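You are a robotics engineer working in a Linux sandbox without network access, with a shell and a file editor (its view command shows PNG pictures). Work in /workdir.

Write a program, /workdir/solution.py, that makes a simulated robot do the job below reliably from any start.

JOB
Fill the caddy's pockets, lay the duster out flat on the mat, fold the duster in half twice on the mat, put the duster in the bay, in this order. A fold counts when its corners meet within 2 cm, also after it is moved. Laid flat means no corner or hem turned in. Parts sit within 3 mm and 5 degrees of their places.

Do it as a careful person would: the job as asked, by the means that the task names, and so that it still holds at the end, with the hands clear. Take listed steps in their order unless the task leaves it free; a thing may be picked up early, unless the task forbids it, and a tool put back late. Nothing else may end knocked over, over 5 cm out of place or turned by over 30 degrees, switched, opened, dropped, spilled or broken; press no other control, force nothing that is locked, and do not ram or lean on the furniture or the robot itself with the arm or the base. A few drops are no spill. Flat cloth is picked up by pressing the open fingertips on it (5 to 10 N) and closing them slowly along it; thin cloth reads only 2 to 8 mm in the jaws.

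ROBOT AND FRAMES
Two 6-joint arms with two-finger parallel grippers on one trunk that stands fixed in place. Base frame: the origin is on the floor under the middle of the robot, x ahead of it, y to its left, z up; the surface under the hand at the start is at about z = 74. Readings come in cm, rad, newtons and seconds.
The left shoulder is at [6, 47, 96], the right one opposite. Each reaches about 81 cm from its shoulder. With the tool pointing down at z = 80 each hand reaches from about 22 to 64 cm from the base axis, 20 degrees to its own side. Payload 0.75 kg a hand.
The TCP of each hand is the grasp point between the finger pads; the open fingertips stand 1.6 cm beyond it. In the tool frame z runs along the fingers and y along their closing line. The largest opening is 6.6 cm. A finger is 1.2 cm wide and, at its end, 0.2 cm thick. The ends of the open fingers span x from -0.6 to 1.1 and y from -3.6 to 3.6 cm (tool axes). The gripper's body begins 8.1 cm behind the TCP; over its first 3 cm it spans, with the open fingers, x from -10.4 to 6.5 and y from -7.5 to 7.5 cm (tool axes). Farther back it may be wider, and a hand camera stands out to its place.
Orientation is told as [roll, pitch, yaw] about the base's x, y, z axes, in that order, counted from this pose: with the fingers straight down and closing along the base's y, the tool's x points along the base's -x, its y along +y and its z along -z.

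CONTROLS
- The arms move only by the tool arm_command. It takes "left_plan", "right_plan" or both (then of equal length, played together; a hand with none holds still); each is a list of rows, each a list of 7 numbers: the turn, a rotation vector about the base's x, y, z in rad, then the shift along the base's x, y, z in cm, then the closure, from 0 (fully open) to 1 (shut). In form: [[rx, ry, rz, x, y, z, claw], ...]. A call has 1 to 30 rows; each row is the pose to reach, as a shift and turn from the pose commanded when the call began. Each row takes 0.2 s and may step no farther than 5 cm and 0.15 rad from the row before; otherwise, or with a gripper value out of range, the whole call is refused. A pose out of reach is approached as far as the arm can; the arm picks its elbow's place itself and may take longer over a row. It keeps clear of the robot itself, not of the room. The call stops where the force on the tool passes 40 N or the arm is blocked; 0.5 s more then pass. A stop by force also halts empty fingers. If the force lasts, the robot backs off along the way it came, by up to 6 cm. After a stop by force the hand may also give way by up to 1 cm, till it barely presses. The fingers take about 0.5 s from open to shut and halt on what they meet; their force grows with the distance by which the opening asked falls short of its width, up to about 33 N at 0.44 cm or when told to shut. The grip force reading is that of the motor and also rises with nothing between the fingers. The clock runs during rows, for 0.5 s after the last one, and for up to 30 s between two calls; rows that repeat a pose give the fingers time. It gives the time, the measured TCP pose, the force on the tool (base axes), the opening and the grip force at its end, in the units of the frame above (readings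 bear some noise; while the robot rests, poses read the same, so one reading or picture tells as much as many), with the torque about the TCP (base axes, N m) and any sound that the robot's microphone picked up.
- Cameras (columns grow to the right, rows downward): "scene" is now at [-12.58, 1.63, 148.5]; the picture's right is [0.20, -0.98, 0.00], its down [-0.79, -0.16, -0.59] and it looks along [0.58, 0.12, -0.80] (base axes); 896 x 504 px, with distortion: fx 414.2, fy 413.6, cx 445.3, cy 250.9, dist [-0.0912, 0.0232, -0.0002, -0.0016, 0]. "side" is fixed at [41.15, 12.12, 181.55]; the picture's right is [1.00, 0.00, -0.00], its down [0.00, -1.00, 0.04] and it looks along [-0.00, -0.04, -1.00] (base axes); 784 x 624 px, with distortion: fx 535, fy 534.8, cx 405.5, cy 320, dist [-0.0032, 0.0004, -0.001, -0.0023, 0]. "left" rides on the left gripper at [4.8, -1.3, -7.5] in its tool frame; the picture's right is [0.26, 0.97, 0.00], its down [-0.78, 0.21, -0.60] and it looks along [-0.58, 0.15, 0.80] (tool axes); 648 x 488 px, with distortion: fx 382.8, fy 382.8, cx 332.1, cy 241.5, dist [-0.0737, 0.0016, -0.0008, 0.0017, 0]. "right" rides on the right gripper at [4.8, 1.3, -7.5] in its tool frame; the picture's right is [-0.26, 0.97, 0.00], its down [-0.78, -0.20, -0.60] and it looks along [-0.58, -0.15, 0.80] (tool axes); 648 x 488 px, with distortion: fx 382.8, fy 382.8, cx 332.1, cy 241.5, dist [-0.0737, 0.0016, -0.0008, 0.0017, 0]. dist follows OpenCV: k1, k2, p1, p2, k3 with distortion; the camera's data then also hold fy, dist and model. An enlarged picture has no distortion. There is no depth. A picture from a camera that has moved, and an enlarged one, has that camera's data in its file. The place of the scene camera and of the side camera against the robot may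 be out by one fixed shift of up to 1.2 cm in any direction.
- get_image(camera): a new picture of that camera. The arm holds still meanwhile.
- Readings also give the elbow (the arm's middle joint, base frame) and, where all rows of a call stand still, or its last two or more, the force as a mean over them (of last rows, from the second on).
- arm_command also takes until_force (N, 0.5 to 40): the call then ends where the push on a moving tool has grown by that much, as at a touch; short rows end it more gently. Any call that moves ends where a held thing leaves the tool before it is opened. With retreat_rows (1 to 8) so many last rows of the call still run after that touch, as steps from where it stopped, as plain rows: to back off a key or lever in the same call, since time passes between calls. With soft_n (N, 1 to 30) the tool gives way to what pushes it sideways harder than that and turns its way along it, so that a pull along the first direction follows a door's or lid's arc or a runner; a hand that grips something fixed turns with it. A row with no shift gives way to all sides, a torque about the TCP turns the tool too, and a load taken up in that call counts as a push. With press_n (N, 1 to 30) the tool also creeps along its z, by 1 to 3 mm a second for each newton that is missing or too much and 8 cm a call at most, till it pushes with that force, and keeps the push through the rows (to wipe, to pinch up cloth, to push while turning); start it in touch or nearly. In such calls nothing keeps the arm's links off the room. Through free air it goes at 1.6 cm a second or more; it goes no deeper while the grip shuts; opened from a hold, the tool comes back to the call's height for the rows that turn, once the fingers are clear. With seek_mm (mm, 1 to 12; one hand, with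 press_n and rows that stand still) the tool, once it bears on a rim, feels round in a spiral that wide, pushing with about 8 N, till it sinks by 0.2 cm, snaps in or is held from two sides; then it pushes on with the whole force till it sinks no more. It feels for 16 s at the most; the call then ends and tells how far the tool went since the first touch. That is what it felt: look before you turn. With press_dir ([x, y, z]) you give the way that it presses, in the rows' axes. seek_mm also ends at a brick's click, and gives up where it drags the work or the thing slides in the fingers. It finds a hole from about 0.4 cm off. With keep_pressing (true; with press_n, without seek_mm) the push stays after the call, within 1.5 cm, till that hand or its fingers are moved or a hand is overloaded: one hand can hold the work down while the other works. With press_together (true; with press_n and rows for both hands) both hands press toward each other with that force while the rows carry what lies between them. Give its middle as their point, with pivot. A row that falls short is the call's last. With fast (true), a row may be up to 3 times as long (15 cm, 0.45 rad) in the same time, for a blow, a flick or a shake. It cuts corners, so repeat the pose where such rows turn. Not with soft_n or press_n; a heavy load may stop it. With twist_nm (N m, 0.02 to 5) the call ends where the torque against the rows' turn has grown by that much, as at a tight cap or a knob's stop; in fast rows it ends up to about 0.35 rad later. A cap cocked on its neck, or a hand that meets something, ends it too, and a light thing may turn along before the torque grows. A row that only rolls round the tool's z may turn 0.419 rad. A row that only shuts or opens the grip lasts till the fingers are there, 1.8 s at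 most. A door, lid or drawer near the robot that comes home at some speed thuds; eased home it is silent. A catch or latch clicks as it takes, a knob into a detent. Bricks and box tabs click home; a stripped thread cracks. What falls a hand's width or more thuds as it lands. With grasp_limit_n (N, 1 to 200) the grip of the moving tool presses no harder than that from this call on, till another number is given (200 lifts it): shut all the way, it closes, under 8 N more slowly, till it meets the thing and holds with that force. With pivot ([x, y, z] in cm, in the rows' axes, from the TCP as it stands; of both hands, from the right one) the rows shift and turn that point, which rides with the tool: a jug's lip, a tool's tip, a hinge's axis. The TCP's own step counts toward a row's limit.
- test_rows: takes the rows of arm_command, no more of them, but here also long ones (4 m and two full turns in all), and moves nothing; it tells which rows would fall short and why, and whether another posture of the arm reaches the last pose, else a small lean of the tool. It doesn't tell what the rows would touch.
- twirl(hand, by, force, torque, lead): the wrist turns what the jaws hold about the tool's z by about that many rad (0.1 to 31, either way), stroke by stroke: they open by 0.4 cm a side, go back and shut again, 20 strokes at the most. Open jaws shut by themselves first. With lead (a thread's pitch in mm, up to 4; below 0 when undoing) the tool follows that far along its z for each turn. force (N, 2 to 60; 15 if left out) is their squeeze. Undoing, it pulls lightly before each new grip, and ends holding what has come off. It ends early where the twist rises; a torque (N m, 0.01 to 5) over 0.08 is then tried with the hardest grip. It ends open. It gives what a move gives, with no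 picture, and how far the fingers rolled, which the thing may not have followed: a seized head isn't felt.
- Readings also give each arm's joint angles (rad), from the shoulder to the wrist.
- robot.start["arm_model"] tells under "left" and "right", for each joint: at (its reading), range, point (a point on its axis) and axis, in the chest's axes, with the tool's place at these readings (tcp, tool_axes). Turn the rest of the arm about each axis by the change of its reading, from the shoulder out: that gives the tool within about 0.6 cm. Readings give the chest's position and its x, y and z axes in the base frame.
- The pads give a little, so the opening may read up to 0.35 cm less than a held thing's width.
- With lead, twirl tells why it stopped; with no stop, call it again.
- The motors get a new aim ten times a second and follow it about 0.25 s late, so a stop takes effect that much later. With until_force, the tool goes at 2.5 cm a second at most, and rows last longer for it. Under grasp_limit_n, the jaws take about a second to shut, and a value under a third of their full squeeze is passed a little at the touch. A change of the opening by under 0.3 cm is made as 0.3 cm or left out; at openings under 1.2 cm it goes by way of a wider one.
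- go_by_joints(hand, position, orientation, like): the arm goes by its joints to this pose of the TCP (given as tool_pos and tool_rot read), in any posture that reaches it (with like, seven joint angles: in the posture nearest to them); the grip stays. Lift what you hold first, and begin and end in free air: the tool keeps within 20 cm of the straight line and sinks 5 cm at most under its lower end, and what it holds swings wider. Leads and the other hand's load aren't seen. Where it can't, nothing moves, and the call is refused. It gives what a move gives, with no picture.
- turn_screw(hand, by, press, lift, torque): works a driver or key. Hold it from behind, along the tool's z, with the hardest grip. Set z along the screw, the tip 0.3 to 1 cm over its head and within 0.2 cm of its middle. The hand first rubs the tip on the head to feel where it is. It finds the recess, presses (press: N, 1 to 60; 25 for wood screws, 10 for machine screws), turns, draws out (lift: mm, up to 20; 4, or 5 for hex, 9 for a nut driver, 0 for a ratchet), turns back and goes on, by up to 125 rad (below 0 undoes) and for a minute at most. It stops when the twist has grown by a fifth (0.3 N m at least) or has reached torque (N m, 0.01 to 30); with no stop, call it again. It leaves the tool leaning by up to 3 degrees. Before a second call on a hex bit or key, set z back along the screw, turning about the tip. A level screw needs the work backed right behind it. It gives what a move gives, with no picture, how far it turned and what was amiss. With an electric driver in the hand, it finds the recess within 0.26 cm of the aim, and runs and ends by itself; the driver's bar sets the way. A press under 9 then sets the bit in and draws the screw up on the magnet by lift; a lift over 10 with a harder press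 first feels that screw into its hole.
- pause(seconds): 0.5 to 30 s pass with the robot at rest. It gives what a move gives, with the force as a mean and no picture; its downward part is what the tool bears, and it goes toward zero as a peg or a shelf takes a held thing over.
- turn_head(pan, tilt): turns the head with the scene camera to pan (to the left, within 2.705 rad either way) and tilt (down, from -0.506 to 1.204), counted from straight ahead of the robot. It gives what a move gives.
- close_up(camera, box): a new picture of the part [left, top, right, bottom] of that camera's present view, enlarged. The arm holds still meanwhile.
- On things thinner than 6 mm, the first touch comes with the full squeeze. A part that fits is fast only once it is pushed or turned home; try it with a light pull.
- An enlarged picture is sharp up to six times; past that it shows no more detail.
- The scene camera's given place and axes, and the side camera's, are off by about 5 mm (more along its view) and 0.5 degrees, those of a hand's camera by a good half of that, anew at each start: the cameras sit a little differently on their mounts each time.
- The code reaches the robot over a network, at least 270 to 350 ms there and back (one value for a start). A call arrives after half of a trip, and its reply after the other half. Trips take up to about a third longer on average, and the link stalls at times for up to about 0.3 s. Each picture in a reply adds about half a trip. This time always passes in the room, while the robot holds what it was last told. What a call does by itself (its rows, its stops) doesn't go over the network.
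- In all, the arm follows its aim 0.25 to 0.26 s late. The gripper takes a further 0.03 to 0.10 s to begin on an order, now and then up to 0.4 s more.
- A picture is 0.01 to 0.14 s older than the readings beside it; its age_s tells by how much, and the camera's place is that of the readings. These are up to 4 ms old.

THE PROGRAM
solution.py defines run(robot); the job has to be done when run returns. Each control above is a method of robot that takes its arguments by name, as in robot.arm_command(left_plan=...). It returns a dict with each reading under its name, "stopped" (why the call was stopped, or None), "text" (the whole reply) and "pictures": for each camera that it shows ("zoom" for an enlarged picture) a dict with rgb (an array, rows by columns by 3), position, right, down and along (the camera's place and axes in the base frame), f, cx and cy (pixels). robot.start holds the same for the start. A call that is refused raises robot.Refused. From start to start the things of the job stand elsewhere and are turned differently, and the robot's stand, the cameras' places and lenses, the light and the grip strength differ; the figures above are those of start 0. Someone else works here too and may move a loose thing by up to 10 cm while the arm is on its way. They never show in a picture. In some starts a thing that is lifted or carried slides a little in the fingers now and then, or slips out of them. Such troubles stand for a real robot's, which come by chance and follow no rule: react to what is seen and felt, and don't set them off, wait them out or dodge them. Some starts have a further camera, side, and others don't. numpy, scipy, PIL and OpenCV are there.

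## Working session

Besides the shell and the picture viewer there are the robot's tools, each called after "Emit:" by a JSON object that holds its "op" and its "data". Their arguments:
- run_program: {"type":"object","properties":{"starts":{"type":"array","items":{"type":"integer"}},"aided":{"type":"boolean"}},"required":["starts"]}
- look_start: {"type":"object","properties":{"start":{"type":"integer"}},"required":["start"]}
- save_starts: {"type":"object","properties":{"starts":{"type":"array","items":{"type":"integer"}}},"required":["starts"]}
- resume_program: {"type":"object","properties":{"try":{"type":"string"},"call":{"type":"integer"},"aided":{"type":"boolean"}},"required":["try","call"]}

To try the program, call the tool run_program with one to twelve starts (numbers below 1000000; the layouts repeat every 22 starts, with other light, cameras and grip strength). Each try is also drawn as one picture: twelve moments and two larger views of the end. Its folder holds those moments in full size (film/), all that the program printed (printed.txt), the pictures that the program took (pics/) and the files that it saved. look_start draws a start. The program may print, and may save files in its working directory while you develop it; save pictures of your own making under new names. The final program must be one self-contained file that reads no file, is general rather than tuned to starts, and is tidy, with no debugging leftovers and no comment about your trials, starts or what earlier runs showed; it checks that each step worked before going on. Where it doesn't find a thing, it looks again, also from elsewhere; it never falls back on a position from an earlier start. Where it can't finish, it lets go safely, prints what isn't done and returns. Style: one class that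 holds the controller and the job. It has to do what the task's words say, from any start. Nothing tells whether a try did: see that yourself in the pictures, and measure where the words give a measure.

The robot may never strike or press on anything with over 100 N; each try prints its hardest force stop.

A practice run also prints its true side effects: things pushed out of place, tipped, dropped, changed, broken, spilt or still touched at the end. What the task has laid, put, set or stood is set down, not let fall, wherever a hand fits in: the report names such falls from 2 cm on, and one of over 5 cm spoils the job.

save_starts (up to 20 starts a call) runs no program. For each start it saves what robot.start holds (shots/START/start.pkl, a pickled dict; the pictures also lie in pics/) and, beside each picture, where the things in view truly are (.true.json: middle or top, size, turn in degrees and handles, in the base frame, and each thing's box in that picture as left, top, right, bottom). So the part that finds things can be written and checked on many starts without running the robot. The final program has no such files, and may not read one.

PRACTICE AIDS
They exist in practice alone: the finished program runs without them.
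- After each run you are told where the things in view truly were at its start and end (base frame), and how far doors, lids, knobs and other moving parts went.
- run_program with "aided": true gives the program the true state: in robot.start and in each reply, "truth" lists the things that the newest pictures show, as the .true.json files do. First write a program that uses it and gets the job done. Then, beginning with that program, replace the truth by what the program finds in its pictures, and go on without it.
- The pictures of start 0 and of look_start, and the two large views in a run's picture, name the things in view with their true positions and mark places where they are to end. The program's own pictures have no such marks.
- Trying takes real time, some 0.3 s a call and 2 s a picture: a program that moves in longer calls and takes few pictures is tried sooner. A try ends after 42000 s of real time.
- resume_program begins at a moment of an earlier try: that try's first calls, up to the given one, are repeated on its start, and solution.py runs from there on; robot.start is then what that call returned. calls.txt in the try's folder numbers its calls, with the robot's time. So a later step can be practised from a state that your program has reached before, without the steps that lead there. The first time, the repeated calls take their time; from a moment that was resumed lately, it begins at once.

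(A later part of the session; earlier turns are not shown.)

```bash
cd /workdir; ls; ls src dev runs; wc -l src/*.py dev/*.py; cat src/a_geom.py
```

```text
cache
dev
pics
runs
shots
solution.py
src
start0
v
dev:
__pycache__
build.py
cal.pkl
cl.py
cl2.py
dbg.py
job.py
last.py
lib.py
multi.py
sheet.py
t1.py
t2.py
t3.py
t4.py
t5.py
t6.py
t7.py
vis0.py

runs:
003_start0
004_start0
005_start10
005_start13
005_start16
005_start9
006_start14
006_start16
006_start9
007_start0
007_start10
007_start16
007_start18
008_start10
008_start11
008_start13
008_start16
008_start19
008_start9
009_start13
010_start13
011_start13
012_start13
013_start13
014_start13
015_start13
016_start13
017_start13

src:
a_geom.py
d_ctrl.py
  331 src/a_geom.py
  198 src/d_ctrl.py
    3 dev/build.py
   40 dev/cl.py
  130 dev/cl2.py
   82 dev/dbg.py
  529 dev/job.py
    7 dev/last.py
  111 dev/lib.py
   10 dev/multi.py
   15 dev/sheet.py
   23 dev/t1.py
   12 dev/t2.py
   34 dev/t3.py
   11 dev/t4.py
   20 dev/t5.py
    7 dev/t6.py
    5 dev/t7.py
   77 dev/vis0.py
 1645 total
"""Fill the service caddy, then lay the duster flat, fold it twice and stow it in the bay.

Lengths are in cm and angles in rad. All places are told in a table frame: the base frame as the
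scene camera sees it once that camera has been levelled on the cutting mat. Each arm is calibrated
into the same frame from its hand camera's pictures of the mat.
"""
from types import SimpleNamespace as Bag

import cv2
import numpy as np
from scipy import ndimage
from scipy.optimize import least_squares
from scipy.spatial.transform import Rotation

LEFT, RIGHT = "left", "right"
SIDE = {LEFT: 1.0, RIGHT: -1.0}
UP = np.array([0.0, 0.0, 1.0])
TABLE = 74.0
DOWNWARD = np.diag([-1.0, 1.0, -1.0])
FULL_GAP = 6.59
TIP = 1.6
ROW_TIME = 0.2
MAT_HALF, MAT_CELL = 18.5, 37.0 / 8.5


# ---------------------------------------------------------------- geometry

def turn(vector):
    return cv2.Rodrigues(np.asarray(vector, float))[0]


def turn_of(matrix):
    return Rotation.from_matrix(matrix).as_rotvec()


def about_y(angle):
    c, s = np.cos(angle), np.sin(angle)
    return np.array([[c, 0, s], [0, 1, 0], [-s, 0, c]])


def about_z(angle):
    c, s = np.cos(angle), np.sin(angle)
    return np.array([[c, -s, 0], [s, c, 0], [0, 0, 1]])


def wrap(angle, period=2 * np.pi):
    return (angle + period / 2) % period - period / 2


def norm(vectors):
    return np.linalg.norm(vectors, axis=-1)


def unit(vectors):
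    vectors = np.asarray(vectors, float)
    return vectors / np.maximum(norm(vectors), 1e-9)[..., None]


def heading(vector):
    return float(np.arctan2(vector[1], vector[0]))


def toward(angle):
    return np.array([np.cos(angle), np.sin(angle)])


def across(vectors):
    """The plane vectors turned a quarter to the left."""
    vectors = np.asarray(vectors, float)
    return np.stack([-vectors[..., 1], vectors[..., 0]], -1)


def at_height(points, height):
    """The plane points raised to this height over the table."""
    points = np.asarray(points, float)[..., :2]
    return np.concatenate([points, np.broadcast_to(TABLE + height, points.shape[:-1])[..., None]], -1)


def tool_axes(yaw, lean=0.0):
    """A tool that faces yaw, closes level and across it, and leans its fingers forward."""
    return about_z(yaw) @ about_y(np.pi - lean)


# ---------------------------------------------------------------- kinematics

def arm_shape(model, chest, side):
    """Link lengths of an arm, with room for the errors that the calibration finds."""
    point, tcp = np.array(model["point"]), np.array(model["tcp"])
    upper = point[3] - point[1]
    slope = np.arctan2(upper[:2] @ toward(-side * model["at"][0]), upper[2])
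    return Bag(side=side, shoulder=point[1] + chest, upper=norm(upper), crank=slope - model["at"][1],
               fore=norm(point[5] - point[3]), hand=norm(tcp - point[5]),
               limits=np.delete(np.array(model["range"]), 2, 0), errors=np.zeros(15))


def forward(arm, q):
    swing, elbow = about_z(-arm.side * q[0]), q[1] + q[2]
    axes = swing @ about_y(elbow) @ about_z(-arm.side * q[3]) @ about_y(q[4]) @ about_z(-arm.side * q[5])
    wrist = (arm.upper * about_y(q[1] + arm.crank) + arm.fore * about_y(elbow))[:, 2]
    return arm.shoulder + swing @ wrist + arm.hand * axes[:, 2], axes


def inverse(arm, place, axes):
    """Joint angles with the elbow up and the wrist bent down; a stretched arm if out of reach."""
    wrist = place - arm.hand * axes[:, 2] - arm.shoulder
    span = min(norm(wrist), arm.upper + arm.fore - 1e-3)
    slope = np.arctan2(norm(wrist[:2]), wrist[2])
    up = np.arccos(np.clip((arm.upper ** 2 + span ** 2 - arm.fore ** 2) / (2 * arm.upper * span), -1, 1))
    down = np.arccos(np.clip((arm.fore ** 2 + span ** 2 - arm.upper ** 2) / (2 * arm.fore * span), -1, 1))
    rest = (about_z(heading(wrist)) @ about_y(slope + down)).T @ axes
    return np.array([-arm.side * heading(wrist), slope - up - arm.crank, up + down + arm.crank,
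                     -arm.side * np.arctan2(rest[1, 2], rest[0, 2]), np.arccos(np.clip(rest[2, 2], -1, 1)),
                     -arm.side * np.arctan2(rest[2, 1], -rest[2, 0])])


def true_pose(arm, place, axes, errors=None):
    """Where the tool really is when the motors read this pose."""
    errors = arm.errors if errors is None else errors
    place, axes = forward(arm, inverse(arm, place, axes) + errors[:6])
    return place + errors[6:9], axes


def motor_pose(arm, place, axes):
    """What the motors must read for the tool to be really at this pose."""
    return forward(arm, inverse(arm, place - arm.errors[6:9], axes) - arm.errors[:6])


def reaches(arm, place, axes, spare=1.2):
    """Whether the arm takes this pose clear of its limits and of a straight wrist."""
    place = np.asarray(place, float)
    if norm(place - arm.hand * axes[:, 2] - arm.shoulder) > arm.upper + arm.fore - spare:
        return False
    q = inverse(arm, place, axes)
    inside = np.all(q > arm.limits[:, 0] + 0.15) and np.all(q < arm.limits[:, 1] - 0.15)
    return bool(inside and q[4] > 0.25 and abs(q[3]) < 1.9)


def rows_between(starts, ends, stride, twist, least):
    """Even steps from one (place, axes, gap) of each hand to another, none longer than given."""
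    legs = {hand: (np.asarray(ends[hand][0]) - place, turn_of(ends[hand][1] @ axes.T), ends[hand][2] - gap)
            for hand, (place, axes, gap) in starts.items()}
    count = max(max(norm(shift) / stride, norm(angle) / twist, least) for shift, angle, _ in legs.values())
    count = int(np.ceil(count - 1e-6))
    return [{hand: (starts[hand][0] + part * shift, turn(part * angle) @ starts[hand][1], starts[hand][2] + part * widen)
             for hand, (shift, angle, widen) in legs.items()} for part in np.arange(1, count + 1) / count]


# ---------------------------------------------------------------- cameras

def view_of(picture):
    u, _, vt = np.linalg.svd(np.stack([picture["right"], picture["down"], picture["along"]], 1))
    return Bag(rgb=picture["rgb"], axes=u @ vt, place=np.array(picture["position"], float),
               focal=np.array([picture["f"], picture.get("fy", picture["f"])], float),
               centre=np.array([picture["cx"], picture["cy"]], float),
               dist=np.array(picture.get("dist", np.zeros(5)), float), maps={})


def posed(view, place, axes):
    return Bag(**{**vars(view), "place": place, "axes": axes})


def nudged(view, change, pivot):
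    """The view turned by change[:3] about the pivot, then shifted by change[3:]."""
    rotation = turn(change[:3])
    return posed(view, pivot + rotation @ (view.place - pivot) + change[3:], rotation @ view.axes)


def project(view, points):
    local = (np.asarray(points, float) - view.place) @ view.axes
    x, y = np.moveaxis(local[..., :2] / np.maximum(local[..., 2:], 1e-3), -1, 0)
    k1, k2, p1, p2, k3 = view.dist
    r2 = np.minimum(x * x + y * y, 2.5)
    gain = 1 + r2 * (k1 + r2 * (k2 + r2 * k3))
    bent = [x * gain + 2 * p1 * x * y + p2 * (r2 + 2 * x * x), y * gain + p1 * (r2 + 2 * y * y) + 2 * p2 * x * y]
    return np.stack(bent, -1) * view.focal + view.centre


def rays(view, pixels):
    plain = (np.asarray(pixels, float) - view.centre) / view.focal
    if view.dist.any() and plain.size:
        plain = cv2.undistortPoints(plain.reshape(-1, 1, 2), np.eye(3), view.dist).reshape(plain.shape)
    return np.concatenate([plain, np.ones(plain.shape[:-1] + (1,))], -1) @ view.axes.T


def on_level(view, pixels, height=0.0):
    """Where the pixels' rays meet the level plane at this height over the table."""
    ray = rays(view, pixels)
    return view.place + ray * ((TABLE + height - view.place[2]) / np.minimum(ray[..., 2], -0.02))[..., None]


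def in_picture(view, pixels, margin=3):
    size = np.array(view.rgb.shape[1::-1])
    return np.all((pixels > margin) & (pixels < size - 1 - margin), -1)


def sample(image, pixels, outside=np.nan):
    flat = np.asarray(pixels, np.float32).reshape(-1, 2)
    grid = np.concatenate([flat, np.zeros((1000 - len(flat) % 1000, 2), np.float32)]).reshape(-1, 1000, 2)
    values = cv2.remap(image.astype(np.float32, copy=False), grid, None, cv2.INTER_LINEAR,
                       borderMode=cv2.BORDER_CONSTANT, borderValue=(outside,) * 4)
    return values.reshape((-1,) + image.shape[2:])[:len(flat)].reshape(np.shape(pixels)[:-1] + image.shape[2:])


def colours(view):
    """Smoothed colour, hue (degrees), saturation and value of a view, and its plainest masks."""
    if not view.maps:
        smooth = cv2.GaussianBlur(view.rgb.astype(np.float32), (0, 0), 0.8)
        hue, sat, val = cv2.split(cv2.cvtColor(smooth, cv2.COLOR_RGB2HSV))
        view.maps.update(smooth=smooth, hue=hue, sat=sat, val=val,
                         green=(hue > 115) & (hue < 180) & (sat > 0.3) & (val > 35),
                         pale=(sat < 0.2) & (val > 95))
    return Bag(**view.maps)


def peak_offsets(score, steps, least):
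    """For each row of scores, the place of its peak between the steps, and whether it is one."""
    score = np.nan_to_num(score)
    best = score.argmax(1)
    good = (score.max(1) > least) & (best > 0) & (best < len(steps) - 1)
    best = np.clip(best, 1, len(steps) - 2)
    before, top, after = (score[np.arange(len(best)), best + k] for k in (-1, 0, 1))
    shift = 0.5 * (before - after) / np.minimum(before - 2 * top + after, -1e-6)
    return steps[best] + np.clip(shift, -1, 1) * (steps[1] - steps[0]), good


def profiles(view, image, points, tangents, steps):
    """Cuts through the image across model edges: their pixels, normals (to the left) and values."""
    pixels = project(view, points)
    along = unit(project(view, points + 0.05 * tangents) - pixels)
    normals = -across(along)
    cuts = pixels[:, None] + steps[None, :, None] * normals[:, None]
    return pixels, normals, np.mean([sample(image, cuts + k * along[:, None]) for k in (-1.5, 0, 1.5)], 0)


def misfit(view, match):
    return np.sum((project(view, match.points) - match.pixels) * match.normals, -1)


# ---------------------------------------------------------------- the mat

def mat_lines(mat):
    """Points on the mat's grid lines and on its rim, their tangents, and which lie on the grid."""
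    run = np.arange(-17.0, 17.1, 0.85)
    free = run[np.abs(wrap(run, MAT_CELL)) > 0.4]
    lines = [(k * MAT_CELL, free, side) for k in range(-4, 5) for side in (0, 1)]
    lines += [(MAT_HALF, run, side) for side in range(4)]
    points, tangents, grid = [], [], []
    for offset, stops, side in lines:
        out = toward(mat.yaw + side * np.pi / 2)
        points.append(at_height(mat.centre + offset * out - stops[:, None] * across(out), 0.0))
        tangents.append(np.tile(np.r_[-across(out), 0], (len(stops), 1)))
        grid.append(np.full(len(stops), offset < MAT_HALF))
    return np.vstack(points), np.vstack(tangents), np.concatenate(grid)


def match_mat(view, mat, reach):
    points, tangents, grid = mat_lines(mat)
    seen = in_picture(view, project(view, points)) & ((points - view.place) @ view.axes[:, 2] > 3)
    maps, steps = colours(view), np.arange(-reach - 3, reach + 3.1, 0.5)
    pixels, normals, cut = profiles(view, np.dstack([maps.smooth[..., 0], maps.green]),
                                    points[seen], tangents[seen], steps)
    red, green = cut[..., 0], cut[..., 1]
    inner, middle, outer = red[:, :-12], red[:, 6:-6], red[:, 12:]
    line = (middle - (inner + outer) / 2) * (middle > np.maximum(inner, outer)) * (green[:, 12:] > 0.9)
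    rim = (red[:, 8:-4] - red[:, 4:-8]) / 4 * (green[:, 12:] < 0.1)
    offsets, good = peak_offsets(np.where(grid[seen, None], line, rim) * (green[:, :-12] > 0.9), steps[6:-6], 3.5)
    return Bag(points=points[seen][good], normals=normals[good],
               pixels=(pixels + offsets[:, None] * normals)[good])


def mat_votes(view, stride):
    """Sparse pixels that show mat (+1) or bare table (-1)."""
    maps = colours(view)
    green = cv2.morphologyEx(maps.green.astype(np.uint8), cv2.MORPH_OPEN, np.ones((5, 5), np.uint8))
    votes = (green * 1.0 - maps.pale)[::stride, ::stride]
    rows, columns = np.nonzero(votes)
    return np.stack([columns, rows], -1) * float(stride), votes[rows, columns]


def mat_overlap(spots, votes, centre, yaw, softness):
    local = (spots[:, :2] - centre) @ about_z(yaw)[:2, :2]
    wrong = np.minimum((MAT_HALF - np.abs(local).max(1)) * votes, 0)
    return np.sqrt(np.log1p((wrong / softness) ** 2))


def find_mat(view):
    """The mat's centre and yaw as this view shows them, or None."""
    pixels, votes = mat_votes(view, 3)
    spots = on_level(view, pixels)
    near = norm(spots[:, :2]) < 110
    if np.sum(votes[near] > 0) < 150:
        return None
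    guess = np.r_[np.median(spots[near & (votes > 0), :2], 0), 0.0]
    near &= norm(spots[:, :2] - guess[:2]) < 36
    fits = []
    for guess[2] in (-0.5, 0.0, 0.5):
        fit = least_squares(lambda a: mat_overlap(spots[near], votes[near], a[:2], a[2], 2.0), guess)
        fits.append(least_squares(lambda a: mat_overlap(spots[near], votes[near], a[:2], a[2], 0.4), fit.x))
    best = min(fits, key=lambda fit: fit.cost).x
    return Bag(centre=best[:2], yaw=wrap(best[2], np.pi / 2))


def align_to_mat(view, mat, pivot, rough):
    """The view moved till it agrees with the mat, with the edge matches that bear it out, or None."""
    if rough:
        pixels, votes = mat_votes(view, 8)
        change = np.zeros(6)
        for softness in (1.0, 0.3):
            change = least_squares(lambda a: np.r_[
                mat_overlap(on_level(nudged(view, a, pivot), pixels), votes, mat.centre, mat.yaw, softness),
                a[:3] / 0.03, a[3:] / 0.2], change, max_nfev=25).x
        view = nudged(view, change, pivot)
    for reach in (13, 6, 3):
        match = match_mat(view, mat, reach)
        if len(match.points) < 80:
            return None
        fit = least_squares(lambda a: np.r_[misfit(nudged(view, a, pivot), match), 3 * a[:3], 0.1 * a[3:]],
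                            np.zeros(6), loss="cauchy", f_scale=reach / 6)
        view = nudged(view, fit.x, pivot)
    good = np.abs(misfit(view, match)) < 0.7
    if good.mean() < 0.7 or good.sum() < 80:
        return None
    return view, Bag(**{key: value[good] for key, value in vars(match).items()})


def hand_view(arm, shot, errors=None):
    """A hand camera's picture with the place that the camera really had."""
    errors = arm.errors if errors is None else errors
    place, axes = true_pose(arm, *shot.reading, errors)
    mount = shot.reading[1].T @ (shot.view.place - shot.reading[0]) + errors[9:12]
    return posed(shot.view, place + axes @ mount, axes @ turn(errors[12:]) @ shot.reading[1].T @ shot.view.axes)
```

```bash
cd /workdir; cat src/d_ctrl.py
```

```text
# ---------------------------------------------------------------- the job

class CaddyJob:
    """The controller of the two arms and the cameras, and the job that they do."""

    def __init__(self, robot):
        self.robot = robot
        self.state = robot.start
        chest = np.array(self.state["chest position"], float)
        self.arms = {hand: arm_shape(self.state["arm_model"][hand], chest, SIDE[hand]) for hand in SIDE}
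        self.aim = {hand: self.reading(hand) for hand in SIDE}
        self.gap = {hand: self.state[hand + "_opening"] for hand in SIDE}
        self.frame = {name: view_of(picture) for name, picture in self.state["pictures"].items()}
        self.scene_fix = (np.eye(3), np.zeros(3))
        self.shots = {hand: [] for hand in SIDE}
        self.mat = None

    # ------------------------------------------------------------ moving

    def call(self, control, **arguments):
        reply = getattr(self.robot, control)(**arguments)
        if "left_tool_pos" in reply:
            self.state = reply
        return reply

    def note(self, text):
        print(text)

    def reading(self, hand):
        return (np.array(self.state[hand + "_tool_pos"], float),
                Rotation.from_euler("xyz", self.state[hand + "_tool_rot"]).as_matrix() @ DOWNWARD)

    def pose(self, hand):
        """Where the tool really is."""
        return true_pose(self.arms[hand], *self.reading(hand))

    def goal(self, hand):
        """Where the tool is told to be; it trails this by friction and load."""
        return true_pose(self.arms[hand], *self.aim[hand])

    def opening(self, hand):
        return self.state[hand + "_opening"]

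    def travel(self, paths, speed=18.0, rows=1, rest=0, **options):
        """Lead hands through waypoints (place, axes, gap); None keeps a value. True unless stopped."""
        route = [{hand: (*self.goal(hand), self.gap[hand]) for hand in paths}]
        for points in zip(*paths.values()):
            ends = {hand: [old if new is None else new for old, new in zip(route[-1][hand], (*point, None, None))]
                    for hand, point in zip(paths, points)}
            route += rows_between(route[-1], ends, speed * ROW_TIME, 0.13, rows)
        plan, last = [], {hand: (*self.aim[hand], self.gap[hand]) for hand in paths}
        for row in route[1:]:
            ends = {hand: (*motor_pose(self.arms[hand], place, axes), gap) for hand, (place, axes, gap) in row.items()}
            plan += rows_between(last, ends, 4.9, 0.148, 1)
            last = ends
        plan += plan[-1:] * rest
        return all(self.play(plan[first:first + 30], options) for first in range(0, len(plan), 30))

    def play(self, rows, options):
        plans = {hand + "_plan": [] for hand in rows[0]}
        for row in rows:
            for hand, (place, axes, gap) in row.items():
                change = np.r_[turn_of(axes @ self.aim[hand][1].T), place - self.aim[hand][0]]
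                plans[hand + "_plan"].append([*change.tolist(), float(np.clip(1 - gap / FULL_GAP, 0, 1))])
        stopped = self.call("arm_command", **plans, **options)["stopped"]
        for hand, (place, axes, gap) in rows[-1].items():
            self.aim[hand] = self.reading(hand) if stopped else (place, axes)
            self.gap[hand] = gap
        return not stopped

    def move(self, hand, place=None, axes=None, gap=None, **options):
        return self.travel({hand: [(place, axes, gap)]}, **options)

    def shift(self, hand, offset, **options):
        return self.move(hand, self.goal(hand)[0] + offset, **options)

    def settle(self, hand, place, axes, within=0.1, tries=4):
        """Make up for friction and sag till the tool is at the pose."""
        for _ in range(tries):
            now, goal = self.pose(hand), self.goal(hand)
            if norm(place - now[0]) < within and norm(turn_of(axes @ now[1].T)) < within / 6:
                return
            self.move(hand, goal[0] + place - now[0], axes @ now[1].T @ goal[1], rest=1)

    def leaning(self, hand, place, yaw=None, least=0.0, spare=1.2):
        """The most upright tool with this yaw (or facing outward) that reaches the place, or None."""
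        arm = self.arms[hand]
        yaw = heading(place - arm.shoulder) if yaw is None else yaw
        for lean in np.arange(least, 1.45, 0.03):
            if reaches(arm, place, tool_axes(yaw, lean), spare):
                return tool_axes(yaw, lean)
        return None

    def park(self, *hands):
        """Take hands up and out of the scene camera's view of the table."""
        paths = {}
        for hand in hands:
            place, axes = self.goal(hand)
            home = self.arms[hand].shoulder + [24.0, 6.0 * SIDE[hand], 6.0]
            above = np.r_[place[:2], max(place[2], TABLE + 15)]
            paths[hand] = [(above, axes), (home, tool_axes(0.0), FULL_GAP)]
        self.travel(paths, speed=22)

    # ------------------------------------------------------------ looking

    def grab(self, camera, box=None):
        if box is None:
            self.frame[camera] = view_of(self.call("get_image", camera=camera)["pictures"][camera])
            return self.frame[camera]
        return view_of(self.call("close_up", camera=camera, box=box)["pictures"]["zoom"])

    def levelled(self, view):
        rotation, shift = self.scene_fix
        return posed(view, view.place + shift, rotation @ view.axes)

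    def scene(self, points=None):
        """A picture of the scene camera: all of its view, or enlarged round these points."""
        if points is None:
            return self.levelled(self.grab("scene"))
        whole = self.levelled(self.frame["scene"])
        pixels = project(whole, points).reshape(-1, 2)
        size = np.array(whole.rgb.shape[1::-1])
        low = np.clip(pixels.min(0), 0, size - 40)
        high = np.clip(pixels.max(0), low + 39, size)
        return self.levelled(self.grab("scene", [int(value) for value in np.r_[low, high]]))

    def shoot(self, hand):
        return Bag(view=self.grab(hand), reading=self.reading(hand))

    def glance(self, hand):
        return hand_view(self.arms[hand], self.shoot(hand))

    # ------------------------------------------------------------ calibrating

    def find_table(self):
        """Face the mat and level the scene camera on it."""
        for pan, tilt in ((-0.1, 0.9), (0.4, 0.8), (-0.6, 0.8), (0.0, 0.6)):
            self.call("turn_head", pan=pan, tilt=tilt)
            self.call("pause", seconds=0.5)
            self.mat = find_mat(self.scene())
            if self.mat is None:
                continue
            view = self.scene(at_height(self.mat.centre + 22 * np.array([[1, 1], [1, -1], [-1, 1], [-1, -1]]), 0.0))
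            found = align_to_mat(view, self.mat, at_height(self.mat.centre, 0.0), True)
            if found:
                self.scene_fix = (found[0].axes @ view.axes.T, found[0].place - view.place)
                return True
        return False

    def mat_viewpoints(self, hand, count):
        """Poses, as unlike one another as can be, from which the hand's camera sees the mat."""
        arm, rng, poses = self.arms[hand], np.random.default_rng(0), []
        for _ in range(4000):
            place = at_height(self.mat.centre + rng.uniform([-22, -40], [12, 40]), rng.uniform(17, 27))
            axes = tool_axes(heading(place - arm.shoulder) + rng.uniform(-1.3, 1.3), rng.uniform(-0.3, 0.7))
            sight = axes @ [-0.45, 0, 0.89]
            spot = place[:2] - sight[:2] * (place[2] - TABLE + 3) / sight[2]
            if (np.abs(spot - self.mat.centre).max() < 14 and place[0] > 27 and place[1] * SIDE[hand] > -14
                    and reaches(arm, place, axes, 1.5)):
                poses.append((place, axes))
        angles = np.array([inverse(arm, *pose) for pose in poses]) * [2, 1, 1, 1, 1, 0.6]
        chosen = [int(norm(angles - np.median(angles, 0)).argmin())]
        while len(chosen) < count:
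            chosen.append(int(norm(angles[:, None] - angles[chosen]).min(1).argmax()))
        order = chosen[:1]
        while len(order) < count:
            order.append(min(set(chosen) - set(order), key=lambda k: norm(angles[k] - angles[order[-1]])))
        return [poses[k] for k in order]

    def refit_arm(self, hand):
        """Find the joint offsets, base shift and camera mount that explain all pictures of the mat."""
        arm, shots = self.arms[hand], self.shots[hand]
        doubt = np.repeat([0.04, 0.04, 0.9, 0.3, 0.006], 3)

        def residuals(errors):
            parts = [errors / doubt]
            for shot in shots:
                view = hand_view(arm, shot, errors)
                parts += [turn_of(view.axes @ shot.true.axes.T) / 0.0015, (view.place - shot.true.place) / 0.06]
            return np.concatenate(parts)

        fit = least_squares(residuals, arm.errors, loss="soft_l1", f_scale=2.0, x_scale=doubt)
        arm.errors = fit.x
        return float(np.median(np.abs(fit.fun[15:])))

    def calibrate(self, hand):
        arm = self.arms[hand]
        for place, axes in self.mat_viewpoints(hand, 8):
            self.move(hand, place, axes, FULL_GAP, speed=22, rest=3)
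            shot = self.shoot(hand)
            found = align_to_mat(hand_view(arm, shot), self.mat, self.pose(hand)[0], len(self.shots[hand]) < 3)
            if found:
                shot.true = found[0]
                self.shots[hand].append(shot)
                spread = self.refit_arm(hand)
        return len(self.shots[hand]) >= 5 and spread < 1.5
```

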